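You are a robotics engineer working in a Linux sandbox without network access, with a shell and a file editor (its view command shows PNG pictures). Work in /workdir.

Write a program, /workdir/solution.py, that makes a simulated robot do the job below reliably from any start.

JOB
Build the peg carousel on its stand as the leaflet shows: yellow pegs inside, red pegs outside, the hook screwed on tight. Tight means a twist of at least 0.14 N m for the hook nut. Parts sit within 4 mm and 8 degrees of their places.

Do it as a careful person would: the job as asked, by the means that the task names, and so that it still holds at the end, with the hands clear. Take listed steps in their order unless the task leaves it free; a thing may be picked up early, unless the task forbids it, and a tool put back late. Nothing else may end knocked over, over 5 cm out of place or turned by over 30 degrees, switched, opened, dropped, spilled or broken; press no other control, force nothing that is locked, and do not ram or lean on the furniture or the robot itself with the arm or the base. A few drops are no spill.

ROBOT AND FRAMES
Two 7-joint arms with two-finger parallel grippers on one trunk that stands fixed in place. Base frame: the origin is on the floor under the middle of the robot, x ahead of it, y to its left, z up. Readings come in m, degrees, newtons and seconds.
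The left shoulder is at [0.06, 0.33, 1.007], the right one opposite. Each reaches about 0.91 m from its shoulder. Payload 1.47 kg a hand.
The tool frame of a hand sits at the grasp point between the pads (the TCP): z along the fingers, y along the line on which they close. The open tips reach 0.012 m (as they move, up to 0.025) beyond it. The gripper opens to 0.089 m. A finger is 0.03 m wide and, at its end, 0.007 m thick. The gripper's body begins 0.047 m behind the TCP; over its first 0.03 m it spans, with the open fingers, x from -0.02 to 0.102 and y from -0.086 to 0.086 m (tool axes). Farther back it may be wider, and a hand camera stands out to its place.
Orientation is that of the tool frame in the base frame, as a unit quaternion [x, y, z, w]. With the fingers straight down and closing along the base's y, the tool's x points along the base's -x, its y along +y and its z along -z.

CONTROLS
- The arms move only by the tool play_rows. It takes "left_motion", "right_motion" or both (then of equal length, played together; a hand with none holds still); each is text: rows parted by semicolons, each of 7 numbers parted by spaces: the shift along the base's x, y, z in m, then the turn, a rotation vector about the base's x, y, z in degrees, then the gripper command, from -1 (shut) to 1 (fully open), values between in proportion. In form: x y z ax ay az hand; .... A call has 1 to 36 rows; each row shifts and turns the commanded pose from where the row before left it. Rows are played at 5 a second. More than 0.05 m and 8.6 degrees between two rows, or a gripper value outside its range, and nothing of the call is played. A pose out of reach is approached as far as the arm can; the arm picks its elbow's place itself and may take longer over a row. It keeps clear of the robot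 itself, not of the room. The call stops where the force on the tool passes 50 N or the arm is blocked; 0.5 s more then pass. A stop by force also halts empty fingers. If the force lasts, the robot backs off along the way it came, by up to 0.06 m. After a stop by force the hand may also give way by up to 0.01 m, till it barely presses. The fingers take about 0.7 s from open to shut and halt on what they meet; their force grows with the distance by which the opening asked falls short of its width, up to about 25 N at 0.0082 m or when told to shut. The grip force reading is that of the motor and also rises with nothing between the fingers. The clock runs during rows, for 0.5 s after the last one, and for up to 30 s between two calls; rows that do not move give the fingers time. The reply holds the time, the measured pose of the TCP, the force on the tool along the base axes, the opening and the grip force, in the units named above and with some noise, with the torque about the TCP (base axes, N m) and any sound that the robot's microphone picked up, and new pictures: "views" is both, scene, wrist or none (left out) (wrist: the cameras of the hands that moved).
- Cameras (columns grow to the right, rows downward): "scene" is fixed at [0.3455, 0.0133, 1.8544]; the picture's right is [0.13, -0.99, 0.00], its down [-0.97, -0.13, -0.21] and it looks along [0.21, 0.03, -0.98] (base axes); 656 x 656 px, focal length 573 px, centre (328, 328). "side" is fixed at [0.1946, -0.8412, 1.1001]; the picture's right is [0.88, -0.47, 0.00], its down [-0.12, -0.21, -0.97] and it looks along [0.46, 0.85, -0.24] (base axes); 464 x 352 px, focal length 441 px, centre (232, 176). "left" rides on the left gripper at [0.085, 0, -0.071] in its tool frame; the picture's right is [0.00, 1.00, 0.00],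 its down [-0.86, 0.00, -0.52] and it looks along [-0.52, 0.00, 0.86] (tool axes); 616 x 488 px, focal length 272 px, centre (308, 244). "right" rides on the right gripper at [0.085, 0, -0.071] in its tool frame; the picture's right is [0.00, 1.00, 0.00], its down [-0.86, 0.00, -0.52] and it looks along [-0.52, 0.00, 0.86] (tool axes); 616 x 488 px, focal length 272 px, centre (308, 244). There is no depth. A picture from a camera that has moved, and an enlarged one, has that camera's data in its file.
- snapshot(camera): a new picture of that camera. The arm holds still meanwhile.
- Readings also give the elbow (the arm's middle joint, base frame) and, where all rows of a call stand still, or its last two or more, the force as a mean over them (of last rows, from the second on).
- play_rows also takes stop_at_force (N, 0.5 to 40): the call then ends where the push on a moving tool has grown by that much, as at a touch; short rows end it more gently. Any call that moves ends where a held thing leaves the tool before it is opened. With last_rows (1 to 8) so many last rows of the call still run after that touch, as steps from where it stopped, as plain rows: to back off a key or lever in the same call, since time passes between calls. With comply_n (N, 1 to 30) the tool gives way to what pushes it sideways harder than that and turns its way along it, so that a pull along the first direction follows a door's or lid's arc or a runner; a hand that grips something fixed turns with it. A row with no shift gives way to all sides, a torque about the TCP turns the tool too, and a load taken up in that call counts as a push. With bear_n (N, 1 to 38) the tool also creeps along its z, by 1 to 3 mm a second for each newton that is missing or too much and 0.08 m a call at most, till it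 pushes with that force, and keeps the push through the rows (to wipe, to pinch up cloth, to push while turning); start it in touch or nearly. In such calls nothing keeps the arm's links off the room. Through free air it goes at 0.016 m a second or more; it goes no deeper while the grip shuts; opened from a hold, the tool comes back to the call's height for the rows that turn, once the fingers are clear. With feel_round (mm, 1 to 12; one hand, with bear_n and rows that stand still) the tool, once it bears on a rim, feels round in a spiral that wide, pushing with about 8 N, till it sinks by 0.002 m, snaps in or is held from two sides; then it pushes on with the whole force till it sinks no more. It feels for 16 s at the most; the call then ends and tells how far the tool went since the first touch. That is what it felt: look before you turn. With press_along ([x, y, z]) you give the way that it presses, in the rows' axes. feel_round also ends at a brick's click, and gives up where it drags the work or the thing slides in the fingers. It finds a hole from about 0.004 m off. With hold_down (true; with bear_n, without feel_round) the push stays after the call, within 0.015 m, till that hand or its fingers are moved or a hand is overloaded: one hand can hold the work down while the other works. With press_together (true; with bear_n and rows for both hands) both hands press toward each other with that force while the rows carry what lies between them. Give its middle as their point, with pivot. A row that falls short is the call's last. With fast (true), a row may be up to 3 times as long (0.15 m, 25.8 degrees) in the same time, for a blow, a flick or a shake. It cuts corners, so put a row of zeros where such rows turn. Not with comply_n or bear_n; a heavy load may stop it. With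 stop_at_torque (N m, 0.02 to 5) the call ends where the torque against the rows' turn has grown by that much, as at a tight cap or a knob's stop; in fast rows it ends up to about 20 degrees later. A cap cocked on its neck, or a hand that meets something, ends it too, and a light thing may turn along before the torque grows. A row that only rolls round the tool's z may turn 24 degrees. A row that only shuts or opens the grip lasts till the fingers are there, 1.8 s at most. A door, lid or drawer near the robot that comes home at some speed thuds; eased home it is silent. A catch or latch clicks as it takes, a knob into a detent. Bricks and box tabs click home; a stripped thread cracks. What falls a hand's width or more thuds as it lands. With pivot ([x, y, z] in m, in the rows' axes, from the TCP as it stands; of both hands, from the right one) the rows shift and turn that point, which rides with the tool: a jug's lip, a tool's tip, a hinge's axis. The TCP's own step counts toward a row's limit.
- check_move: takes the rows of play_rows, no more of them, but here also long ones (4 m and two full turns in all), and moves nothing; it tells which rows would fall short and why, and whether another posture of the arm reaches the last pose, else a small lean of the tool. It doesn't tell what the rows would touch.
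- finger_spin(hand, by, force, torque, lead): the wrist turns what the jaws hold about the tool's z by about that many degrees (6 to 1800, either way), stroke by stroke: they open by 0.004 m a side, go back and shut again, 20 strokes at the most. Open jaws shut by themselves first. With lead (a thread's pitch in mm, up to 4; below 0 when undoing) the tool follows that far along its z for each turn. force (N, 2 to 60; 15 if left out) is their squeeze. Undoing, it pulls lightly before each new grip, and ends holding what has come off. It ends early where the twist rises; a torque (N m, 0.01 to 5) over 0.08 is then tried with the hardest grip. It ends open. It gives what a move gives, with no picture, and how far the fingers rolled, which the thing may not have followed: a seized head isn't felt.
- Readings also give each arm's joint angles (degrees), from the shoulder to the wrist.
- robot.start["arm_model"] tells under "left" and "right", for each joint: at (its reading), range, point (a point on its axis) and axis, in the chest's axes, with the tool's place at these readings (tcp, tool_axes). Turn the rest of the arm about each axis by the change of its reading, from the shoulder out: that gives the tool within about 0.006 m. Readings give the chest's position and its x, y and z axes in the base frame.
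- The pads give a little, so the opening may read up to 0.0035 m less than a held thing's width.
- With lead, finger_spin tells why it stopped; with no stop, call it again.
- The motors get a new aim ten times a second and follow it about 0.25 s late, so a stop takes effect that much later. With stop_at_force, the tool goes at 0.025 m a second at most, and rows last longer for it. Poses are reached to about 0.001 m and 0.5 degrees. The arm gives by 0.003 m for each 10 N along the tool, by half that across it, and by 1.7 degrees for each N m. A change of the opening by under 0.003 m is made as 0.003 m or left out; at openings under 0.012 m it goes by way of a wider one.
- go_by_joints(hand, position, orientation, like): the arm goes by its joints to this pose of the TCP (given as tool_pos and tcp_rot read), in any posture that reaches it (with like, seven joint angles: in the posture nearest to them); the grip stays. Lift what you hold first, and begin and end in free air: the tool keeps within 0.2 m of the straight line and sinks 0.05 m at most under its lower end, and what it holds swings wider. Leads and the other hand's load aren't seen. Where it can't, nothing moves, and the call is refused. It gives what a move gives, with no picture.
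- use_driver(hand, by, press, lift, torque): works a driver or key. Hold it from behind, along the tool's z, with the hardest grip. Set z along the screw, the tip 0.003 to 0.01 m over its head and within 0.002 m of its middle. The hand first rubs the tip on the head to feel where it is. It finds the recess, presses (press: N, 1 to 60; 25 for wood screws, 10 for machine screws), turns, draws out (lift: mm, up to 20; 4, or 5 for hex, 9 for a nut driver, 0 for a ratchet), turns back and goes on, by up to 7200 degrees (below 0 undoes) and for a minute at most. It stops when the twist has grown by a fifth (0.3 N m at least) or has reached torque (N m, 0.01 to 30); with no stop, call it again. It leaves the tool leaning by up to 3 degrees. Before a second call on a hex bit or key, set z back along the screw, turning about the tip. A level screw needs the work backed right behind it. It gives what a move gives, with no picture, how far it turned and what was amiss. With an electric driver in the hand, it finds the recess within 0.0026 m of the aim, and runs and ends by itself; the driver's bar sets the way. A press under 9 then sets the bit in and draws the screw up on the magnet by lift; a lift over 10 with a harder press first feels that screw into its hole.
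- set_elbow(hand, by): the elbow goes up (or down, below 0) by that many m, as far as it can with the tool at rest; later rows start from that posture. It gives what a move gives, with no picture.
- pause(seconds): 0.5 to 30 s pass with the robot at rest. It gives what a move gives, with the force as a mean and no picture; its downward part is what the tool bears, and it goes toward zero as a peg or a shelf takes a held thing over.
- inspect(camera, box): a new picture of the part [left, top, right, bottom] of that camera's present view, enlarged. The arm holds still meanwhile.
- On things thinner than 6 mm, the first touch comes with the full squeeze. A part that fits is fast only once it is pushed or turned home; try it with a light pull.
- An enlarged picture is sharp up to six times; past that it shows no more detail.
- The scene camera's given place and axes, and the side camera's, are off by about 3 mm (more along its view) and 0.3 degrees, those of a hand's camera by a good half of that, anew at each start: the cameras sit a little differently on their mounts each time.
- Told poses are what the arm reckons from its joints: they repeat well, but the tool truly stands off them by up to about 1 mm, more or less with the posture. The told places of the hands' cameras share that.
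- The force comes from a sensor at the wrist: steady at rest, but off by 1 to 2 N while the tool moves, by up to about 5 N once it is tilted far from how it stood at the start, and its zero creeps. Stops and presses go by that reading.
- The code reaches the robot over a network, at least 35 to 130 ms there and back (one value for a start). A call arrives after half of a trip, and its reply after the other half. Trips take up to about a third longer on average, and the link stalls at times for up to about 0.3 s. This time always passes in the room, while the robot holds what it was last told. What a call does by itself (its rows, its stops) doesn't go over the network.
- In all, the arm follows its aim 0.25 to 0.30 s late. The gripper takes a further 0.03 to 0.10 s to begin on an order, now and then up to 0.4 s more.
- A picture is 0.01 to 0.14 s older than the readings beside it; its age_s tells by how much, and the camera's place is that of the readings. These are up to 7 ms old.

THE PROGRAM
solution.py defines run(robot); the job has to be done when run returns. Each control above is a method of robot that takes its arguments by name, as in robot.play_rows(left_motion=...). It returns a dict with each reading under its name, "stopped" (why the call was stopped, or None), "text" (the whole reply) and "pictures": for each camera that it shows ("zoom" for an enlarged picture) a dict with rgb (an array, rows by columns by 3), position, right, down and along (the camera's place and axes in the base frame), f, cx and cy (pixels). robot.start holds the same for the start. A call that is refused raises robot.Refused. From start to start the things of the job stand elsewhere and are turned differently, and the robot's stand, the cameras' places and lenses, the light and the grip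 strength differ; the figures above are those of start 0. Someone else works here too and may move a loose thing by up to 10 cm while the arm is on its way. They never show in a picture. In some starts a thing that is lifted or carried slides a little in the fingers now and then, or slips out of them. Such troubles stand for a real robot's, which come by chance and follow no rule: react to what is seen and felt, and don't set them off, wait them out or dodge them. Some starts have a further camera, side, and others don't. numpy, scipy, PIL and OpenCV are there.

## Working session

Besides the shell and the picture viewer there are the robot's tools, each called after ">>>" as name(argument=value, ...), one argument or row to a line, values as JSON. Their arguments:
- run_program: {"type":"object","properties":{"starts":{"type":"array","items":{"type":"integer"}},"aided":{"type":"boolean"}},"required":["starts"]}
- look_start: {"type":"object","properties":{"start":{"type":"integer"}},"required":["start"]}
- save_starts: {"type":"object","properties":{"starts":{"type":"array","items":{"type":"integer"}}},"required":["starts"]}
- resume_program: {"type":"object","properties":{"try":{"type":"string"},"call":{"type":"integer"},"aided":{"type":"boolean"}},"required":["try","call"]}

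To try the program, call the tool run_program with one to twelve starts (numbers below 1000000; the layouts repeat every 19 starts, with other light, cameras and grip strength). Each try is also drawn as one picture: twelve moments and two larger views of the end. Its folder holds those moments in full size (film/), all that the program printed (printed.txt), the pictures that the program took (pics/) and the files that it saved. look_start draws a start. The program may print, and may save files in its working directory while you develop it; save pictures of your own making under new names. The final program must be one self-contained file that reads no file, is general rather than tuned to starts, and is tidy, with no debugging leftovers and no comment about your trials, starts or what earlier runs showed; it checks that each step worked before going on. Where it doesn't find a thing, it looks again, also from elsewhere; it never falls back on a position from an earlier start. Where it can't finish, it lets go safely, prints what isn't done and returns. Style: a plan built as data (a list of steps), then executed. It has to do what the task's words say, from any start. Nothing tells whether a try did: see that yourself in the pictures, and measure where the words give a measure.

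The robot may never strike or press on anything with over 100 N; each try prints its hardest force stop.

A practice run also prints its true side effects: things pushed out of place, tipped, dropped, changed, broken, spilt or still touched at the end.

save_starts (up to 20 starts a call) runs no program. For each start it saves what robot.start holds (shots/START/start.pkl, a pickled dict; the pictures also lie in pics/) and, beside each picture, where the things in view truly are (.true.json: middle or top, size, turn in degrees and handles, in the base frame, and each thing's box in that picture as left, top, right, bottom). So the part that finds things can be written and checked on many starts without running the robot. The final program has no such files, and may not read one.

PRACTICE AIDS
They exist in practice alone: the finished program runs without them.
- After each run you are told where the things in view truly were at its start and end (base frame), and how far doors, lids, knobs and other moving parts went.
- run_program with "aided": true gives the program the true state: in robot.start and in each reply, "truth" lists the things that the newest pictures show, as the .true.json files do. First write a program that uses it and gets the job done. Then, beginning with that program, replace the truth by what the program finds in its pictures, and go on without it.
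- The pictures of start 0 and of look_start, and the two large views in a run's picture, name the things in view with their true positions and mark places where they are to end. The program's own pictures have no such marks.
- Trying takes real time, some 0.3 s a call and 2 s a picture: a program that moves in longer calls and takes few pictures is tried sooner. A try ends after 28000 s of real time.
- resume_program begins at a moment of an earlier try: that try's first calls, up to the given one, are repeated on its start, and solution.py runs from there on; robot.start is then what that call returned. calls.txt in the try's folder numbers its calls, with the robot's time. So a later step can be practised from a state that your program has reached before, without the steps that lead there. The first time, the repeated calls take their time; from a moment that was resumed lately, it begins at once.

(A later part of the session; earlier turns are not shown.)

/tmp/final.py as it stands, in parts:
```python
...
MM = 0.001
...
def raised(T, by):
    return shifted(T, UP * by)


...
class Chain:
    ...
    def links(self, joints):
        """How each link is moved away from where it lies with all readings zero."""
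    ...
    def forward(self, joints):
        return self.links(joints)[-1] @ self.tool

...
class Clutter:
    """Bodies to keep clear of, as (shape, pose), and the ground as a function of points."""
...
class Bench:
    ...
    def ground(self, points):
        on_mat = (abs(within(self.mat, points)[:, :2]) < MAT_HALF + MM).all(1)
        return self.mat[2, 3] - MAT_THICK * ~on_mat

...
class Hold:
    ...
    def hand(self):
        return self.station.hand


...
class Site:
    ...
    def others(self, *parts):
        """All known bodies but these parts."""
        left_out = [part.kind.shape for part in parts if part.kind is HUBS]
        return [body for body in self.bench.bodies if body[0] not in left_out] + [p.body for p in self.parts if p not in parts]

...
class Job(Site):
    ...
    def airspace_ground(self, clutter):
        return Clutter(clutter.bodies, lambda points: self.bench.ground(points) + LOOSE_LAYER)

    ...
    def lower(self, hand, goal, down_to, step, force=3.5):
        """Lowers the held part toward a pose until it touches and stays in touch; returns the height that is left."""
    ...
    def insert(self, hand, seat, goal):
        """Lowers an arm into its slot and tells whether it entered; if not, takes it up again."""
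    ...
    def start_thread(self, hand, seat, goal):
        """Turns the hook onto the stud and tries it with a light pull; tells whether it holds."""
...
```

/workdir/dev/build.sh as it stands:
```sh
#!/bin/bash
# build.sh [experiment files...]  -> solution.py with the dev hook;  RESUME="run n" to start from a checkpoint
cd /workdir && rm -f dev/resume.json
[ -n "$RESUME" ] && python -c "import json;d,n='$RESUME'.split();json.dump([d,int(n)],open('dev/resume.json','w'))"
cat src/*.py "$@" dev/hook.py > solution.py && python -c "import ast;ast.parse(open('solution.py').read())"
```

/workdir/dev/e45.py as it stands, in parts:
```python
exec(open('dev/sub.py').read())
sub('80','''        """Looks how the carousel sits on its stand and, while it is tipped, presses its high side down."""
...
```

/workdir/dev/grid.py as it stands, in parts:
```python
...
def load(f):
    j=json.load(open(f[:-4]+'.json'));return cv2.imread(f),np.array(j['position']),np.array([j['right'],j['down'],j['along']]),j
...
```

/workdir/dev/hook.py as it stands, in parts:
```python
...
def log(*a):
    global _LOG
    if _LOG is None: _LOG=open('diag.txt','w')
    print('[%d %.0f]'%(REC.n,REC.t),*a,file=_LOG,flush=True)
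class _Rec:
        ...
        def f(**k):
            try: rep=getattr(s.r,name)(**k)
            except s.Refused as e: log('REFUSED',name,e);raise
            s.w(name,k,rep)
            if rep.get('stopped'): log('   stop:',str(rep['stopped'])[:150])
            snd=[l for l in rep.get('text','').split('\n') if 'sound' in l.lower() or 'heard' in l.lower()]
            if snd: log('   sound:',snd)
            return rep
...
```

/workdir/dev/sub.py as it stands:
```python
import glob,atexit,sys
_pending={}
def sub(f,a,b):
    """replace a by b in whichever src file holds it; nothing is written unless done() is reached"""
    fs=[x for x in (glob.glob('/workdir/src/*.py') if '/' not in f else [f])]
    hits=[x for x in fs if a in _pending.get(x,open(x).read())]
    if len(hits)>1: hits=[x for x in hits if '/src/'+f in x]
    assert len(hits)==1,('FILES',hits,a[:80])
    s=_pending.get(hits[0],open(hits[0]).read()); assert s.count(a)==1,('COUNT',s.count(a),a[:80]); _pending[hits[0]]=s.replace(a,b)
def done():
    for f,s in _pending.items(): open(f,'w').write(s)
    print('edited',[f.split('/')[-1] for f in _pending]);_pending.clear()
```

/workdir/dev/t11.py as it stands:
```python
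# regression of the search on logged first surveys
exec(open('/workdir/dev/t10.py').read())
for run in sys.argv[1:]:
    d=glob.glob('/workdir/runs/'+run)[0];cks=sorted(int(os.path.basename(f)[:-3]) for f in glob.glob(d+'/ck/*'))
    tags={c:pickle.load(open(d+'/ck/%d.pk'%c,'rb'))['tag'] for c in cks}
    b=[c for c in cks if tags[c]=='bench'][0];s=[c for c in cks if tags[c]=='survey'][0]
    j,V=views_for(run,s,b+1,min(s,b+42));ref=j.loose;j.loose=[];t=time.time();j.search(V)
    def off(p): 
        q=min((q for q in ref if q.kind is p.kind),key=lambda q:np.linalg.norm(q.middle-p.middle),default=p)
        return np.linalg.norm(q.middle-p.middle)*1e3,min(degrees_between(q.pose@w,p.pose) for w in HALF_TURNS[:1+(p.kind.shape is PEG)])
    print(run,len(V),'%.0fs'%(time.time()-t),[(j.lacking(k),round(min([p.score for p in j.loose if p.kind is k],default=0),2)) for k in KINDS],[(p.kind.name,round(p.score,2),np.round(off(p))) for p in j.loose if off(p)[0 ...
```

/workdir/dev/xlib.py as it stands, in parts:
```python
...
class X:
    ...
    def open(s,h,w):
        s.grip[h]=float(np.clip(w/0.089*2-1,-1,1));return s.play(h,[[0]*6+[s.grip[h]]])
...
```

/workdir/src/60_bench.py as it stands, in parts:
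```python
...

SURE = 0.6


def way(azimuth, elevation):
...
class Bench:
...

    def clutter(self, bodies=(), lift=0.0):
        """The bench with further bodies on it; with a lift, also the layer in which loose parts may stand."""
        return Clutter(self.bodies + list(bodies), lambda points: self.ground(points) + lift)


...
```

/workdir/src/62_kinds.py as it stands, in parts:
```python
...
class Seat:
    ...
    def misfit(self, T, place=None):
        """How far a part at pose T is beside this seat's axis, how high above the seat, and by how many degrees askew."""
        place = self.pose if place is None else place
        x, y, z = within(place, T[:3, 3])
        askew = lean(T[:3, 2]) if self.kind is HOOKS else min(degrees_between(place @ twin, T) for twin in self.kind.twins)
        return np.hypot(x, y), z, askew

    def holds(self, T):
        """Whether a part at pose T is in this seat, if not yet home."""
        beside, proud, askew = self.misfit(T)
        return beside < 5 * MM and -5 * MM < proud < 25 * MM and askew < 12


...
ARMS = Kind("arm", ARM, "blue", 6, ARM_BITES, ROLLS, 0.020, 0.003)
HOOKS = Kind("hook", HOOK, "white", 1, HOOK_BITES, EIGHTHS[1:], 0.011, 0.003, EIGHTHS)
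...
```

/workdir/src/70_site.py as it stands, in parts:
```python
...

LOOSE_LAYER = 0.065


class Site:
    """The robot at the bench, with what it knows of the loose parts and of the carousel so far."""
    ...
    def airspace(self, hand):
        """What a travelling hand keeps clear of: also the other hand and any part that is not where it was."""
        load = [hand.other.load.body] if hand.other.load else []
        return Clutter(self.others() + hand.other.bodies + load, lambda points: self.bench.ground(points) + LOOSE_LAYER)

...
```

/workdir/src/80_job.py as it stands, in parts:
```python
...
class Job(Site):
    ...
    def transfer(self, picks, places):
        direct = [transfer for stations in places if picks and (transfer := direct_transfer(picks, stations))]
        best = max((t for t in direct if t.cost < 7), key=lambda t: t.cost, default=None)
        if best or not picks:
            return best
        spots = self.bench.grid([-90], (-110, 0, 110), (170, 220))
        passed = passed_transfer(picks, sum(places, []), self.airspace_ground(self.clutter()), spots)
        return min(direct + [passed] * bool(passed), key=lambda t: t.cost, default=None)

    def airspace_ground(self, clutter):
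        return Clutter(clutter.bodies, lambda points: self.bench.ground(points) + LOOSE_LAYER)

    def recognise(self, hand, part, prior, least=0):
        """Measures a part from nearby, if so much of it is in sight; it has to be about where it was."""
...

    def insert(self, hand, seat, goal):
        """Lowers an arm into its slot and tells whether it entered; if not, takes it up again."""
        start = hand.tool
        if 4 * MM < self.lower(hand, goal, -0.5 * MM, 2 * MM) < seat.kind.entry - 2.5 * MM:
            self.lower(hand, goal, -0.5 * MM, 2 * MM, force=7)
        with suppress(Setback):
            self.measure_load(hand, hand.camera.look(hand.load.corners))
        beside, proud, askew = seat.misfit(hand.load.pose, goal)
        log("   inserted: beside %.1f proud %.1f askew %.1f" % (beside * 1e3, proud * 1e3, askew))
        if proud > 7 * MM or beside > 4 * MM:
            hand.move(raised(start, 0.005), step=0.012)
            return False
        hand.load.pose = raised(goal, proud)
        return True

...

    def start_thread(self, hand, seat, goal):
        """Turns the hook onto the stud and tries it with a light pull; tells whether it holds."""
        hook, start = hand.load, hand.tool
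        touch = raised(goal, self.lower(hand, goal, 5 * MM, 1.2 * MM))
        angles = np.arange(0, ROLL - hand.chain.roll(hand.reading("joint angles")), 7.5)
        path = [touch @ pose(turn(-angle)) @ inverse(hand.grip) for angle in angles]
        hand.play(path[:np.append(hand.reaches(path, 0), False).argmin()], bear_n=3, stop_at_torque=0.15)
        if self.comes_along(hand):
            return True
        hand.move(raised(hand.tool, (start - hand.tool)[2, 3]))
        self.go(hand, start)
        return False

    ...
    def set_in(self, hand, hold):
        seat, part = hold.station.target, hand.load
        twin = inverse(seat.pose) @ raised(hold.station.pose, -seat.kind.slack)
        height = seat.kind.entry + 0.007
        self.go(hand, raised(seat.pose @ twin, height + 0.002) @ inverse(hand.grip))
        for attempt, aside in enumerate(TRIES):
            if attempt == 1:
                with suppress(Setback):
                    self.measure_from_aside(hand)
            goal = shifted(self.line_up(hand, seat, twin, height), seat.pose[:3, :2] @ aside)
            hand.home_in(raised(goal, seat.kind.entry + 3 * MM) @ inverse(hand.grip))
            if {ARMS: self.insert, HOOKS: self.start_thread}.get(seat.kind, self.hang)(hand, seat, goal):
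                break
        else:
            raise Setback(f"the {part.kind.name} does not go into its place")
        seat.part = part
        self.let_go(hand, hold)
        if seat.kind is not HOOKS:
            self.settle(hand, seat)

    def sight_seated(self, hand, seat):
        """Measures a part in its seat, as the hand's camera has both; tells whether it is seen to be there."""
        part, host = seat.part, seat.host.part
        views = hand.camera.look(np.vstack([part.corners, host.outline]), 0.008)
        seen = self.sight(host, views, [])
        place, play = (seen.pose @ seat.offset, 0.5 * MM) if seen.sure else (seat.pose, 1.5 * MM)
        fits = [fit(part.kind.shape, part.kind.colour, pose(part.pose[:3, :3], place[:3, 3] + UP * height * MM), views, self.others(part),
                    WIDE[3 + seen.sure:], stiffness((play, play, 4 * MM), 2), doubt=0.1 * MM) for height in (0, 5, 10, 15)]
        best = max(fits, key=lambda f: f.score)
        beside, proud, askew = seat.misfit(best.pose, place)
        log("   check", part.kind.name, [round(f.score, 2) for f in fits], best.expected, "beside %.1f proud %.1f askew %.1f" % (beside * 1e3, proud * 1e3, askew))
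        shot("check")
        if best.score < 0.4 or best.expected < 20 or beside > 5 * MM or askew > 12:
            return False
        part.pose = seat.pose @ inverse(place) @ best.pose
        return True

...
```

```bash
cd /workdir; cat src/50_robot.py; sed -n 150,317p src/20_vision.py
```

```text
# ---------------------------------------------------------------- the robot

FULL_OPENING = 0.089
HOVER = 0.075
ROLL = 135
HAND_CAMERA = pose(np.column_stack([(0, 1, 0), unit([-0.8563, 0, -0.5165]), unit([-0.5165, 0, 0.8563])]), (0.085, 0, -0.071))


def facing(yaw, pitch=0.0):
    """A tool orientation: its camera on the side of this heading, its fingers tipped that way by the pitch."""
    return turn(yaw, -pitch, 180)


class Camera:
    def __init__(self, rig, name, doubt, spread):
        self.rig, self.name, self.mount = rig, name, Mount(np.eye(4), doubt, spread)
        self.first = rig.robot.start["pictures"][name]

    def whole(self):
        """The camera's present field of view, without a new picture."""
        view = View(dict(self.first, rgb=np.zeros((8, 8, 3))), self.mount, self.rig.blockers(self.name))
        view.size = 2 * view.centre
        if self.name in HANDS:
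            view.told = self.rig.hands[self.name].tool @ HAND_CAMERA
        return view

    def take(self, middle, zoom):
        size = np.array([self.first["cx"], self.first["cy"]]) * 2
        extent = size / np.clip(zoom, 1, 6)
        corner = np.clip(middle - extent / 2, 0, size - extent)
        reply = self.rig.call("inspect", camera=self.name, box=[int(round(v)) for v in (*corner, *(corner + extent))])
        return View(reply["pictures"]["zoom"], self.mount, self.rig.blockers(self.name))

    def look(self, points, margin=0.012, tiles=1):
        """New enlarged pictures that together cover the points: up to so many tiles each way."""
        view = self.whole()
        pixels, depth = view.project(points)
        inside = view.shows(points)
        if not inside.any():
            return []
        pad = margin * view.f / depth[inside].min()
        low, high = np.maximum(pixels[inside].min(0) - pad, 0), np.minimum(pixels[inside].max(0) + pad, view.size)
        zoom = tiles / ((high - low) / view.size).max()
        extent = view.size / min(zoom, 6)
        counts = np.ceil((high - low) / extent - 1e-6).astype(int)
        middles = [low + (high - low) * (np.array(cell) + 0.5) / counts for cell in np.ndindex(*counts)]
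        return [self.take(middle, zoom) for middle in middles if (abs(pixels[inside] - middle) < extent / 2).all(1).any()]


class Hand:
    """One arm with its gripper and camera; load is the part that it holds, at pose grip in the tool frame."""

    def __init__(self, rig, name):
        start = rig.robot.start
        self.rig, self.name = rig, name
        self.chain = Chain(start["arm_model"][name], pose(np.array(start["chest axes"]).T, start["chest position"]))
        self.camera = Camera(rig, name, 0.7 * MM, stiffness(2 * MM, 0.2))
        self.asked = FULL_OPENING
        self.load, self.grip = None, None

    @property
    def other(self):
        return self.rig.hands[OTHER[self.name]]

    def reading(self, name):
        return np.array(self.rig.readings[f"{self.name}_{name}"])

    @property
    def tool(self):
        return pose(Rotation.from_quat(self.reading("tcp_rot")).as_matrix(), self.reading("tool_pos"))

    @property
    def shape(self):
        return gripper_shape(int(round(self.reading("opening") / MM)))

    @property
    def bodies(self):
        return [(self.shape, self.tool), *self.chain.bodies(self.reading("joint angles"))]

    def room(self, clutter, T, most=0.02):
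        """The headroom and the spacing that the gripper and its load would have at tool pose T."""
        bodies = [(self.shape, T)] + ([(self.load.kind.shape, T @ self.grip)] if self.load else [])
        return np.min([(min(most, clutter.headroom(*body)), clutter.spacing(*body, most)) for body in bodies], axis=0)

    def rows(self, poses):
        steps = [twist_between(A, B) for A, B in zip([self.tool, *poses], poses)] or [np.zeros(6)]
        return [" ".join(f"{v:.5f}" for v in (*s[:3], *np.degrees(s[3:]), 2 * self.asked / FULL_OPENING - 1)) for s in steps]

    def play(self, poses, opening=None, **options):
        """One row to each pose, with the new opening from half way on; returns why the arm stopped early, if it did."""
        rows = self.rows(poses)[:max(0, min(len(poses) // 2, len(poses) - 5))]
        self.asked = self.asked if opening is None else np.clip(opening, 0, FULL_OPENING)
        rows += self.rows(poses)[len(rows):]
        for first in range(0, len(rows), 36):
            stopped = self.rig.call("play_rows", **{f"{self.name}_motion": ";".join(rows[first:first + 36])}, **options)["stopped"]
            if self.load:
                self.load.pose = self.tool @ self.grip
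                if not self.holds:
                    lost, self.load = self.load, None
                    self.rig.missed.append(lost.middle)
                    raise Setback(f"the {lost.kind.name} slipped out of the fingers")
            if stopped:
                return stopped
        return None

    def move(self, *goals, step=0.02, **options):
        """Goes along straight lines through the goals."""
        path = [self.tool]
        for goal in goals:
            path += sweep(path[-1], goal, step=step)
        return self.play(eased(path), **options)

    def home_in(self, goal):
        """Goes to a pose, and repeats what the friction of the joints has left of the way."""
        self.move(goal)
        for _ in range(3):
            left = np.linalg.norm((self.tool - goal)[:2, 3])
            if left > 5 * MM:
                raise Setback(f"the {self.name} hand does not get to its place")
            if left > 0.7 * MM:
                self.play([goal])

    @property
    def holds(self):
        """Whether the fingers, told to shut, stand on something."""
        return self.asked == 0 and self.reading("opening") > 2.5 * MM

    def seize(self, part, grip):
        """Shuts the fingers on a part, which they centre and square up."""
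        self.play([], 0.0)
        found, width = self.reading("opening") / MM, grip.width
        if not max(width - 4.5, 2.5) < found < width + 2:
            self.play([], (max(width, found) + 8) * MM)
            raise Setback(f"the {part.kind.name} measured {found:.0f} mm in the fingers instead of {width}")
        off = twist_between(np.eye(4), inverse(self.tool) @ part.pose @ inverse(grip.pose))
        self.load, self.grip = part, nudged(np.eye(4), off * (1, 0, 1, 0, 1, 0)) @ grip.pose

    def release(self, opening):
        self.load = None
        self.play([], opening * MM)

    def reaches(self, poses, margin=3):
        return np.isfinite(self.chain.solve(np.array(poses), margin)[1])

    def inward(self, T):
        return units((self.chain.shoulder - T[:3, 3]) * (1, 1, 0))

    def drawn_in(self, T):
        """The pose, brought as much nearer to the shoulder as is needed to reach it."""
        poses = [shifted(T, self.inward(T) * d) for d in np.arange(0, 0.1, 0.005)]
        return poses[self.reaches(poses, 4).argmax()]

    def withdraw(self, back, far=HOVER):
        """Moves along back; the later part may slant inward to stay within reach."""
        self.move(*(self.drawn_in(shifted(self.tool, back * far * k / 3)) for k in (1, 2, 3)), step=0.012)

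    def can_follow(self, path):
        joints, awkward = self.chain.solve(np.array(path), margin=3)
        rolls = np.r_[self.reading("joint angles")[6], joints[:, 6]]
        return np.isfinite(awkward[2:]).all() and abs(np.diff(rolls)).max() < 90

    def route(self, goal, clutter, margin=0.015):
        """The lowest way to the goal, up, across and down, that the arm can follow with room to spare."""
        start = self.tool
        ends = [(T[:3, 3], self.room(clutter, T, margin)) for T in (start, goal)]

        def clear(T):
            wanted = [np.minimum(room, 0.7 * room) - MM + 0.1 * np.linalg.norm(T[:3, 3] - end) for end, room in ends]
            return (self.room(clutter, T, margin) >= np.minimum(margin, np.minimum(*wanted))).all()

        def aloft(T, height, back):
            return shifted(T, UP * max(0, height - T[2, 3]) + back * self.inward(T))

        lowest = min(start[2, 3], goal[2, 3])
        for back, rise in itertools.product((0, 0.04, 0.1, -0.06), np.arange(0, 0.25, 0.03)):
            up, down = aloft(start, lowest + rise, back), aloft(goal, lowest + rise, back)
            for turns in (0, 1, -1):
                legs = ((start, up, 0), (up, down, turns), (down, goal, 0))
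                path = [start] + [T for A, B, n in legs if A is up or not np.allclose(A, B) for T in sweep(A, B, n)]
                if self.can_follow(path):
                    if all(map(clear, path[1:])):
                        return path
                    break
        return None

    def travel(self, goal, clutter, opening=None):
        path = self.route(goal, clutter)
        if path is None:
            raise Setback(f"the {self.name} arm has no free way")
        stopped = self.play(eased(path) + [goal], opening)
        if stopped:
            raise Setback(f"the {self.name} arm was stopped on its way: {stopped}")

    def swing(self, goal):
        """Goes by the joints into the posture that suits the goal best; tells whether it could."""
        joints = self.chain.solve(goal[None], margin=3)[0][0]
        try:
            self.rig.call("go_by_joints", hand=self.name, position=goal[:3, 3].tolist(), like=joints.tolist(),
                          orientation=Rotation.from_matrix(goal[:3, :3]).as_quat().tolist())
        except self.rig.robot.Refused:
            return False
        return True

    @property
    def rest(self):
        return pose(facing(0), self.chain.shoulder * (1, 1.55, 1) + (0.27, 0, 0))

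    def vantage(self, target, way, distance, clutter):
        """A tool pose from which the camera sees the target, as nearly as may be from the given way."""
        tools = []
        for yaw, pitch in itertools.product(range(0, 360, 15), range(-30, 51, 10)):
            camera = pose(facing(yaw, pitch)) @ HAND_CAMERA
            sight = camera[:3, :3] @ unit([0, -0.1, 1])
            tools.append((pose(facing(yaw, pitch), target - distance * sight - camera[:3, 3]), -sight @ way))
        tools, match = map(np.array, zip(*tools))
        joints, awkward = self.chain.solve(tools)
        cost = 4 * np.arccos(match.clip(-1, 1)) + awkward + abs(joints[:, 6] - self.reading("joint angles")[6]) / 400
        for k in np.argsort(cost)[:np.isfinite(cost).sum()]:
            if self.room(clutter, tools[k]).min() >= 0.015:
                return tools[k]
        return None


class Rig:
    """The robot with its latest readings, and the places where parts have gone missing."""

    def __init__(self, robot):
        self.robot, self.readings, self.missed = robot, dict(robot.start), []
        self.hands = {name: Hand(self, name) for name in HANDS}
        self.scene = Camera(self, "scene", 1.5 * MM, stiffness((3 * MM, 3 * MM, 6 * MM), 0.3))

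    def call(self, control, **arguments):
        reply = getattr(self.robot, control)(**arguments)
        self.readings.update(reply)
        return reply

    def blockers(self, camera):
        """The robot's bodies that may hide things from the named camera."""
        bodies = []
        for name, hand in self.hands.items():
            if name == camera:
                mirrored = 2 * bool(hand.load)  # the pads reflect what they hold, which blurs its edges there
                bodies.append((gripper_shape(int(round(hand.reading("opening") / MM)) - mirrored, False), hand.tool))
            else:
                bodies += hand.bodies
        return bodies
    normal = tangent[:, ::-1] * (1, -1) / np.linalg.norm(tangent, axis=1, keepdims=True)
    normal *= np.sign(((view.project(carry(T, point + MM * out)[keep])[0] - pixels) * normal).sum(1, keepdims=True))
    return world[keep], normal, outline[keep]


def nearest_peak(strength, offsets, width, least):
    """Per row, the offset of the peak that is strongest once weighted toward zero; NaN for none."""
    middle = strength[:, 1:-1]
    peaks = (middle >= strength[:, :-2]) & (middle > strength[:, 2:]) & (middle > least)
    worth = np.where(peaks, middle * np.exp(-0.5 * (offsets[1:-1] / width) ** 2), -1)
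    rows, best = np.arange(len(strength)), worth.argmax(1) + 1
    before, top, after = (strength[rows, best + k] for k in (-1, 0, 1))
    between = 0.5 * (before - after) / np.minimum(before - 2 * top + after, -1e-9)
    return np.where(peaks.any(1), offsets[best] + between * (offsets[1] - offsets[0]), np.nan)


def edge_offsets(view, colour, pixels, normal, reach):
    """Pixels from each sample to the picture's edge: where a colour ends or, with no colour, any edge."""
    offsets = np.linspace(-reach, reach, 2 * int(np.clip(1.5 * reach, 6, 24)) + 1)
    gap = max(1.0, offsets[1] - offsets[0]) * (1.2 if colour else 0.7)
    places = pixels[:, None] + offsets[:, None] * normal[:, None]
    image = view.colour(colour) if colour else view.rgb
    step = sample(image, places - gap * normal[:, None]) - sample(image, places + gap * normal[:, None])
    if colour:
        return nearest_peak(step, offsets, 0.7 * reach, 64)
    return nearest_peak(np.linalg.norm(step, axis=2), offsets, 0.6 * reach, 7.0)


def measure(shape, colour, sighting, others, reach, stride=1):
    """Updates a sighting's information from the edges within reach (m); returns the pull on its pose.

    With no reach the final, fine search is made, which takes the creases too.
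    """
    view, T = sighting.view, sighting.pose
    world, normal, outline = visible_edges(shape, T, view, others, stride)
    sighting.information, sighting.matched, sighting.stray, sighting.expected = np.zeros((6, 6)), 0, 0, 0
    if len(world) < 8:
        return np.zeros(6)
    pixels, depth = view.project(world)
    scale = view.f / np.median(depth)
    if colour == "light":
        outline[:] = True
    span = max(3.0, (reach or 0.6 * MM) * scale)
    offset = edge_offsets(view, colour if reach else None, pixels, normal, span)
    if reach:
        offset[~outline] = np.nan
    close = abs(offset) < max(1.2, 0.35 * MM * scale)
    if not reach and colour != "light":
        close &= sample(view.colour(colour), (pixels - 0.7 * span * normal)[None])[0] > 100
        sighting.stray = int((sample(view.colour(colour), (pixels - max(2, 2 * MM * scale) * normal)[None])[0] < 100)[outline].sum())
    sighting.matched, sighting.expected = int((close & outline).sum()), int(outline.sum() * TELLING.get(colour, 1))
    found = np.isfinite(offset)
    if found.sum() < 8:
        return np.zeros(6)
    offset, world, normal, pixels, depth = (a[found] for a in (offset, world, normal, pixels, depth))
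    pull = np.c_[normal * view.f, -((pixels - view.centre) * normal).sum(1)] / depth[:, None] @ view.pose[:3, :3].T
    slope = np.c_[pull, np.cross(world - T[:3, 3], pull)]
    noise = np.hypot(1.5, 0.3 * MM * scale)
    weight = stride / noise ** 2 / (1 + (offset / (0.3 * span)) ** 2) ** 2
    sighting.information = slope.T @ (slope * weight[:, None])
    return slope.T @ (weight * offset)


@dataclass(eq=False)
class Fit:
    pose: np.ndarray
    sightings: list

    @property
    def expected(self):
        return sum(s.expected for s in self.sightings)

    @property
    def score(self):
        """The share of the outline in sight that the pictures bear out."""
        return sum(s.matched for s in self.sightings) / (self.expected + 5)

    @property
    def sure(self):
        return self.score > 0.5 and self.expected >= 35

    @property
    def merit(self):
        """For choosing among fits on the same views: matched outline less a share of the unmatched, and less that off the colour."""
        return (self.score - 0.35) * self.expected - sum(s.stray for s in self.sightings)


WIDE = 10, 8, 6, 5, 4, 3, 2, 1, 0, 0, 0


def fit(shape, colour, T, views, others=(), reaches=(4, 3, 2, 1, 0, 0, 0), prior=None, stride=1, doubt=None, guess=None):
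    """Refines pose T on the views; each may be off by its mount's doubt and begin at its own guess. Reaches are in mm."""
    first, prior = T, stiffness(0.02, 30) if prior is None else prior
    middle = carry(T, shape.middle)
    sightings = [Sighting(view, guess(view) if guess else T) for view in views if view.covers(middle, shape.radius)]
    others = [(other, at) for other, at in others
              if np.linalg.norm(carry(at, other.middle) - middle) < other.radius + shape.radius + 0.1]
    for reach in reaches:
        damping = stiffness(0.01, 12)
        total, pull, ties = prior + damping, prior @ twist_between(T, first), []
        for s in sightings:
            own = measure(shape, colour, s, others, reach * MM, stride) + s.information @ twist_between(T, s.pose)
            slack = doubt or s.view.mount.doubt
            tie = stiffness(slack, 200 * slack)
            give = np.linalg.inv(s.information + tie)
            total = total + tie - tie @ give @ tie
            pull = pull + tie @ give @ own
            ties.append((give @ own, give @ tie))
        step = np.linalg.solve(total, pull)
        for s, (own, follow) in zip(sightings, ties):
            s.pose = nudged(T, own + follow @ step)
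        T = nudged(T, step)
    return Fit(T, sightings)


def calibrate(fits, marks):
    """Finds the cameras' mounts, and with them the things' poses, that make all the sightings agree best.

    Marks are points whose place is known, as (view, place, place where the view has it).
    """
    mounts = list(dict.fromkeys(s.view.mount for f in fits for s in f.sightings))
    size = 6 * (len(mounts) + len(fits))
    cell = {item: slice(6 * k, 6 * k + 6) for k, item in enumerate(mounts + fits)}
    total, pull = np.eye(size), np.zeros(size)
    for mount in mounts:
        total[cell[mount], cell[mount]] += mount.prior
        pull[cell[mount]] -= mount.prior @ twist_between(np.eye(4), mount.offset)
    for view, place, seen in marks:
        slope = -twist_map(view.pose, place)[:3] / (0.3 * MM)
        total[cell[view.mount], cell[view.mount]] += slope.T @ slope
        pull[cell[view.mount]] += slope.T @ (seen - place) / (0.3 * MM)
    for f in fits:
        for s in f.sightings:
            slope = np.zeros((6, size))
            slope[:, cell[f]], slope[:, cell[s.view.mount]] = np.eye(6), -twist_map(s.view.pose, f.pose[:3, 3])
            tie = stiffness(0.5 * MM, 0.2)
            weight = tie - tie @ np.linalg.solve(s.information + tie, tie)
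            total += slope.T @ weight @ slope
            pull += slope.T @ weight @ twist_between(f.pose, s.pose)
    step = np.linalg.solve(total, pull)
    for mount in mounts:
        mount.offset = mount.offset @ nudged(np.eye(4), step[cell[mount]])
    for f in fits:
        f.pose = nudged(f.pose, step[cell[f]])


def from_above(view, colour, middle, half, cell):
    """The colour map as seen from straight above, on the level of the middle, and the place of each cell."""
    xs, ys = (np.arange(-h, h, cell) + m for h, m in zip(half, middle))
    places = np.stack(np.broadcast_arrays(xs[:, None], ys, middle[2]), -1)
    return sample(view.colour(colour), view.project(places)[0]), places


def spot(covers, colour, view, middle, half, yaws, cell=2 * MM):
    """Searches the level of the middle for a flat pattern, given as a test of points; returns pose and likeness."""
    covers, extent = covers
    chart, places = from_above(view, colour, middle, np.add(half, extent), cell)
    chart += 50 * (np.indices(chart.shape).sum(0) % 2)  # a fine chequer keeps blank stretches from matching
    steps = [np.arange(-round(e / cell), round(e / cell) + 1) * cell for e in extent]
    grid = np.stack(np.broadcast_arrays(steps[0][:, None], steps[1], 0), -1)
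    best = (-1, None)
    for yaw in yaws:
        pattern = covers(grid.reshape(-1, 3) @ turn(yaw)).reshape(grid.shape[:2]).astype(np.float32)
        likeness = cv2.matchTemplate(chart, cv2.GaussianBlur(pattern, (0, 0), 0.7), cv2.TM_CCOEFF_NORMED)
        at = np.unravel_index(likeness.argmax(), likeness.shape)
        if likeness[at] > best[0]:
            best = likeness[at], pose(turn(yaw), places[at] - grid[0, 0])
    return best[1], best[0]
```

```bash
cd /workdir; cp -r src bak/src_040; cat src/30_kinematics.py | sed -n 1,80p; grep -n "forward" dev/*.py | head
```

```text
# ---------------------------------------------------------------- the robot's arms

def about(axis, angle, vector):
    """Vectors turned about axes that are square to them; all three may be arrays."""
    return vector * np.cos(angle)[..., None] + np.cross(axis, vector) * np.sin(angle)[..., None]


class Chain:
    """One arm's kinematics, with its joint axes as they lie when all readings are zero."""

    SWIVELS = np.radians([5, 20, -10, 35, -25, 50])

    def __init__(self, model, chest):
        self.points, self.axes = np.array(model["point"]), units(np.array(model["axis"]))
        links = self.links(-np.array(model["at"]))
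        self.tool = chest @ links[-1] @ pose(np.array(model["tool_axes"]).T, model["tcp"])
        self.points = np.array([carry(chest @ T, p) for T, p in zip(links, self.points)])
        self.axes = np.array([(chest @ T)[:3, :3] @ a for T, a in zip(links, self.axes)])
        self.sense = np.sign(self.axes.sum(1))
        self.shoulder, self.elbow, self.wrist = self.points[[0, 3, 4]]
        self.range = np.array(model["range"])
        at = self.points / MM
        limbs = ((1, at[0], at[2], 85), (2, at[2], at[3], 80), (3, at[3], at[4], 100), (5, at[4], at[6] - 97 * UP, 70))
        self.limbs = [(link, Shape([np.vstack([a + ball(radius, 45), b + ball(radius, 45)])], 12)) for link, a, b, radius in limbs]

    def links(self, joints):
        """How each link is moved away from where it lies with all readings zero."""
        T, moves = np.eye(4), []
        for point, axis, angle in zip(self.points, self.axes, np.radians(joints)):
            R = spin(axis * angle)
            T = T @ pose(R, point - R @ point)
            moves.append(T)
        return moves

    def forward(self, joints):
        return self.links(joints)[-1] @ self.tool

    def roll(self, joints):
        """The wrist's roll about the tool's z; the two arms count it opposite ways."""
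        return joints[..., 6] * self.sense[6]

    def bodies(self, joints):
        links = self.links(joints)
        return [(shape, links[link]) for link, shape in self.limbs]

    def solve(self, tools, margin=12.0):
        """Elbow-up joint angles for tool poses (n, 4, 4), and how awkward each is (inf: out of reach)."""
        upper, fore, hand = self.elbow - self.shoulder, self.wrist - self.elbow, self.tool[:3, 3] - self.wrist
        a, b = np.linalg.norm(upper), np.linalg.norm(fore)
        slant_a, slant_b = np.arctan2(upper[0], upper[2]), np.arctan2(fore[0], fore[2])
        z, tcp = tools[:, None, :3, 2], tools[:, None, :3, 3]
        swivel = -np.sign(self.shoulder[1]) * self.SWIVELS * np.ones((len(tools), 1))
        y5 = units(np.cross(tcp - hand[2] * z - self.shoulder, z)) * np.ones((len(self.SWIVELS), 1))
        for _ in range(12):
            before = y5
            line = tcp - hand[0] * np.cross(y5, z) - hand[2] * z - self.shoulder
            fold = np.arccos(np.clip((dot(line, line) - a * a - b * b) / (2 * a * b), -1, 1))
            line = units(line)
            y3 = about(line, swivel, units(np.cross(UP, line)))
            z3 = about(y3, -slant_a - np.arctan2(b * np.sin(fold), a + b * np.cos(fold)), line)
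            q4 = fold + slant_a - slant_b
            z4 = about(y3, q4, z3)
            y5 = units(y5 + 2 * units(np.cross(z4, z)))
        flip = np.where(np.cross(y3, z3)[..., 2] > 0, -1, 1)
        q1 = np.arctan2(flip * z3[..., 1], flip * z3[..., 0])
        q2 = flip * np.arccos(np.clip(z3[..., 2], -1, 1))
        y2 = np.stack([-np.sin(q1), np.cos(q1), 0 * q1], -1)
        q3, q5, q6, q7 = (np.arctan2(dot(np.cross(u, v), axis), dot(u, v)) for u, v, axis in (
            (y2, y3, z3), (y3, y5, z4), (z4, z, y5), (y5, -tools[:, None, :3, 1], z)))
        joints = np.degrees(np.stack([q1, q2, q3, q4, q5, q6, q7], -1)) * self.sense
        q4, q5, q6, q7 = np.moveaxis(abs(joints[..., 3:]), -1, 0)
        awkward = (abs(self.SWIVELS - self.SWIVELS[0]) + ramp(q4, 60, 35) + ramp(q4, 140, 160) + ramp(q5, 70, 130)
                   + 2 * ramp(q6, 40, 12) + ramp(q6, 120, 160) + 1.5 * ramp(q7, 135, 170))
        within = ((joints > self.range[:, 0] + margin) & (joints < self.range[:, 1] - margin)).all(-1)
        within &= (q4 > 34 + margin / 2) & (q4 < 164 - margin / 2) & (joints[..., 5] > 8 + margin / 2)
        awkward[~within | (dot(before, y5) < 0.9998)] = np.inf
        rows, best = np.arange(len(tools)), awkward.argmin(1)
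        return joints[rows, best], awkward[rows, best]
dev/t_kin.py:6:    print(C.forward(d[h+'_joint angles'])[:3,3],d[h+'_tool_pos'],C.sense)
dev/t_kin.py:9:    e=np.array([twist_between(C.forward(x),T) for x,T in zip(q[ok],Ts[ok])])
dev/t_kin.py:10:    print(t,ok.mean(),np.abs(e).max(0),np.percentile(np.abs(e),90,axis=0));print(q[ok][:4].round(),a[ok][:4]);print(C.forward(q[ok][0])[:3,3],carry(C.links(q[ok][0])[2],C.elbow))
dev/x3.py:12:        print(h,'dt %.1f'%(r['t']-t),'like',q[0].round(1),a,'got',r[h+'_joint angles'],(x.T(h)[:3,3]-T[:3,3]).round(4),'fk',(C[h].forward(r[h+'_joint angles'])[:3,3]-x.T(h)[:3,3]).round(4),r['stopped'],[k for k in r if k.split('_')[0] not in('left','right','t','chest position','chest axes','pictures','text','stopped')])
```

```bash
cd /workdir; cat > dev/e46.py <<'EOF'
exec(open('dev/sub.py').read())
sub('30','''    def forward(self, joints):
        return self.links(joints)[-1] @ self.tool

''','')
sub('30','''        within = ((joints''','''        allowed = ((joints''')
sub('30','''        within &= (q4''','''        allowed &= (q4''')
sub('30','''awkward[~within |''','''awkward[~allowed |''')
sub('80','''        beside, proud, askew = seat.misfit(hand.load.pose, goal)
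        log("   inserted: beside %.1f proud %.1f askew %.1f" % (beside * 1e3, proud * 1e3, askew))''','''        beside, proud, _ = seat.misfit(hand.load.pose, goal)
        log("   inserted: beside %.1f proud %.1f" % (beside * 1e3, proud * 1e3))''')
sub('80','''        hook, start = hand.load, hand.tool
''','''        start = hand.tool
''')
sub('80','''        beside, proud, askew = seat.misfit(best.pose, place)
        log("   check", part.kind.name, [round(f.score, 2) for f in fits], best.expected, "beside %.1f proud %.1f askew %.1f" % (beside * 1e3, proud * 1e3, askew))''','''        beside, _, askew = seat.misfit(best.pose, place)
        log("   check", part.kind.name, [round(f.score, 2) for f in fits], best.expected, "beside %.1f proud %.1f askew %.1f" % (beside * 1e3, _ * 1e3, askew))''')
sub('60','''    def clutter(self, bodies=(), lift=0.0):
        """The bench with further bodies on it; with a lift, also the layer in which loose parts may stand."""
        return Clutter(self.bodies + list(bodies), lambda points: self.ground(points) + lift)
''','''    def above_loose(self, points):
        """The top of the layer in which loose parts may stand."""
        return self.ground(points) + LOOSE_LAYER

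    def clutter(self, bodies=()):
        return Clutter(self.bodies + list(bodies), self.ground)
''')
sub('60','''SURE = 0.6
''','''SURE = 0.6
LOOSE_LAYER = 0.065
''')
sub('70','''LOOSE_LAYER = 0.065


''','')
sub('70','''load, lambda points: self.bench.ground(points) + LOOSE_LAYER)''','''load, self.bench.above_loose)''')
sub('80','''self.airspace_ground(self.clutter()), spots)''','''Clutter(self.others(), self.bench.above_loose), spots)''')
sub('80','''    def airspace_ground(self, clutter):
        return Clutter(clutter.bodies, lambda points: self.bench.ground(points) + LOOSE_LAYER)

''','')
sub('80','''    def start_thread(self, hand, seat, goal):
        """Turns the hook onto the stud and tries it with a light pull; tells whether it holds."""
        start = hand.tool
        touch = raised(goal, self.lower(hand, goal, 5 * MM, 1.2 * MM))
''','''    def start_thread(self, hand, goal):
        """Turns the hook onto the stud and tries it with a light pull; tells whether it holds."""
        start = hand.tool
        touch = raised(goal, self.lower(hand, goal, 5 * MM, 1.2 * MM))
''')
sub('80','''            if {ARMS: self.insert, HOOKS: self.start_thread}.get(seat.kind, self.hang)(hand, seat, goal):''',
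'''            if {ARMS: self.insert, HOOKS: self.start_thread}.get(seat.kind, self.hang)(hand, goal):''')
sub('80','''    def insert(self, hand, seat, goal):''','''    def insert(self, hand, goal):''')
sub('80','''< seat.kind.entry - 2.5 * MM:''','''< ARMS.entry - 2.5 * MM:''')
sub('80','''        beside, proud, _ = seat.misfit(hand.load.pose, goal)''','''        beside, proud, _ = ARMS.misfit(hand.load.pose, goal)''') if False else None
done()
EOF
cat src/62_kinds.py; grep -n "airspace_ground\|LOOSE_LAYER" dev/*.py | grep -v "^dev/e[0-9]" | head
```

```text
# ---------------------------------------------------------------- the parts and how to grip them

@dataclass(eq=False)
class Grip:
    """A part's pose in the tool frame and, in that frame, the middle of the pads' touch.

    Grips of one family differ only in the pads' offset from the bite.
    """
    pose: np.ndarray
    width: int
    touch: np.ndarray = (0, 0, 0.018)
    cost: float = 0.0
    family: tuple = ()
    offset: tuple = ()


@lru_cache(None)
def grips_on(shape, bites):
    """All grips on bites given as (centre, closing axis, width, cost), with the cost of a small contact added."""
    pad = box(np.arange(-14.25, 15, 1.5), [0], np.arange(-0.75, -38, -1.5)) * MM
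    grips = []
    for (centre, axis, width, cost), flip, pitch in itertools.product(bites, (1, -1), range(0, 360, 15)):
        y = flip * np.array(axis, float)
        z = spin(y * np.radians(pitch)) @ (-UP if abs(y[2]) < 0.5 else np.array([1.0, 0, 0]))
        R, tip = np.column_stack([np.cross(y, z), y, z]), finger_tip(width)
        for side, reach in itertools.product((0, -7, 7, -12, 12), (1.5, 4.5, 9, 18)):
            tool = pose(R, (centre - R @ (side, 0, tip - reach)) * MM)
            faces = [carry(tool, pad + np.array([0, sign * (width / 2 - 0.7), tip]) * MM) for sign in (1, -1)]
            patch = pad[np.maximum(*map(shape.distance, faces)) < 0][:, ::2] / MM
            if len(patch) > 9 and gripper_shape(width + 2).distance(within(tool, shape.cloud)).min() > 0.3 * MM:
                narrow, long = np.sqrt(np.linalg.eigvalsh(np.cov(patch.T)).clip(0))
                poor = 2 * ramp(narrow, 3, 1) + 1.5 * ramp(long, 5, 2) + ramp(len(patch), 70, 12) + abs(side) / 60
                touch = np.array([patch[:, 0].mean(), 0, patch[:, 1].mean() + tip]) * MM
                grips.append(Grip(inverse(tool), width, touch, cost + poor, (centre, axis, flip, pitch), (side, reach)))
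    return grips


@dataclass(eq=False)
class Kind:
    """A sort of part. Lookalikes are turns that change its looks little, twins those that suit its seat as well.

    Entry is how far it goes into its seat, slack how far above that the fingers may let go, crown where to press.
    """
    name: str
    shape: Shape
    colour: str
    count: int = 1
    bites: tuple = ()
    lookalikes: tuple = ()
    entry: float = 0.0
    slack: float = 0.0
    twins: tuple = (np.eye(4),)
    crown: tuple = (-0.002, 0, 0.012)

    @property
    def grips(self):
        return grips_on(self.shape, self.bites)


@dataclass(eq=False)
class Part:
    kind: Kind
    pose: np.ndarray
    score: float = 1.0

    @property
    def body(self):
        return self.kind.shape, self.pose

    @property
    def middle(self):
        return carry(self.pose, self.kind.shape.middle)

    @property
    def corners(self):
        return carry(self.pose, self.kind.shape.corners)

    @property
    def outline(self):
        return carry(self.pose, self.kind.shape.edges[0])


@dataclass(eq=False)
class Seat:
    """The place of a part on its host, which is the seat of another part."""
    kind: Kind
    host: object
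    offset: np.ndarray
    part: Part = None
    home: bool = False

    @property
    def pose(self):
        return (self.host.part.pose if self.host.part else self.host.pose) @ self.offset

    def misfit(self, T, place=None):
        """How far a part at pose T is beside this seat's axis, how high above the seat, and by how many degrees askew."""
        place = self.pose if place is None else place
        x, y, z = within(place, T[:3, 3])
        askew = lean(T[:3, 2]) if self.kind is HOOKS else min(degrees_between(place @ twin, T) for twin in self.kind.twins)
        return np.hypot(x, y), z, askew

    def holds(self, T):
        """Whether a part at pose T is in this seat, if not yet home."""
        beside, proud, askew = self.misfit(T)
        return beside < 5 * MM and -5 * MM < proud < 25 * MM and askew < 12


X, Y, Z = (1, 0, 0), (0, 1, 0), (0, 0, 1)
ARM_BITES = (((12, 0, 6), Y, 12, 0.0), ((25, 0, 6), Y, 12, 0.1), ((54, 0, 6), Y, 19, 0.4), ((100, 0, 6), Y, 19, 0.8),
             ((25, 0, 6), Z, 12, 0.3), ((54, 0, 6), Z, 12, 0.3), ((77, 0, 6), Z, 12, 0.3), ((100, 0, 6), Z, 12, 0.6),
             ((0, 0, -9), X, 12, 1.0), ((0, 2, -12), X, 12, 1.0), ((0, -2, -12), X, 12, 1.0))
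PEG_BITES = (((0, 0, 5.5), Y, 16, 0.0), ((0, 0, 5.5), X, 20, 0.2), ((0, 0, -20), Y, 9, 0.3), ((0, 0, -36), Y, 9, 0.3),
             ((0, 0, -42), X, 10, 0.3), ((0, 0, -19.5), Z, 61, 0.5))
HOOK_BITES = (((0, 0, 57), Y, 8, 0.0),
              *(((0, 0, 6), tuple(turn(a)[:, 0]), 54, 0.6) for a in range(0, 180, 30)),
              *((tuple(turn(a) @ (21, 0, 6)), Z, 12, 0.0) for a in range(0, 360, 45)))
HALF_TURNS = (np.eye(4), pose(turn(180)))
EIGHTHS = tuple(pose(turn(a)) for a in range(0, 360, 45))
ROLLS = tuple(pose(turn(roll=a), (np.eye(3) - turn(roll=a)) @ UP * 0.006) for a in (90, 180, 270))
PEG_TURNS = (*EIGHTHS[1:4], *(pose(turn(a, 0, 180), UP * -0.039) for a in (0, 90)))
HUBS = Kind("hub", HUB, "light")
ARMS = Kind("arm", ARM, "blue", 6, ARM_BITES, ROLLS, 0.020, 0.003)
HOOKS = Kind("hook", HOOK, "white", 1, HOOK_BITES, EIGHTHS[1:], 0.011, 0.003, EIGHTHS)
YELLOW_PEGS = Kind("yellow peg", PEG, "yellow", 6, PEG_BITES, PEG_TURNS, 0.050, 0.018, HALF_TURNS, (0, 0, 0.011))
RED_PEGS = Kind("red peg", PEG, "red", 6, PEG_BITES, PEG_TURNS, 0.050, 0.018, HALF_TURNS, (0, 0, 0.011))
KINDS = (ARMS, YELLOW_PEGS, RED_PEGS, HOOKS)
```

```bash
cd /workdir; python - <<'EOF'
s=open('dev/e46.py').read()
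i=s.index("sub('80','''    def start_thread(self, hand, seat, goal):")
s=s[:i]+"""sub('80','self.lower(hand, goal, 5 * MM, 1.2 * MM))','self.lower(hand, goal, seat.kind.entry - 6 * MM, 1.2 * MM))')
done()
"""
open('dev/e46.py','w').write(s)
EOF
python dev/e46.py && python dev/final.py /tmp/final.py && dev/build.sh && sed -n 1,12p src/70_site.py && python dev/t11.py 040_start100 2>&1 | tail -5; ls runs | tail -3
```

```text
edited ['30_kinematics.py', '80_job.py', '60_bench.py', '70_site.py']
2561 lines; longest 140


# ---------------------------------------------------------------- what is where

class Site:
    """The robot at the bench, with what it knows of the loose parts and of the carousel so far."""

    def __init__(self, robot):
        self.rig = Rig(robot)
        self.hands = list(self.rig.hands.values())
        self.bench, self.loose, self.missed = None, [], self.rig.missed
        self.surveys = self.setbacks = 0
040_start100 30 32s [(0, 0.88), (0, 0.91), (0, 0.87), (0, 1.1)] []
040_start109
040_start110
040_start22
```

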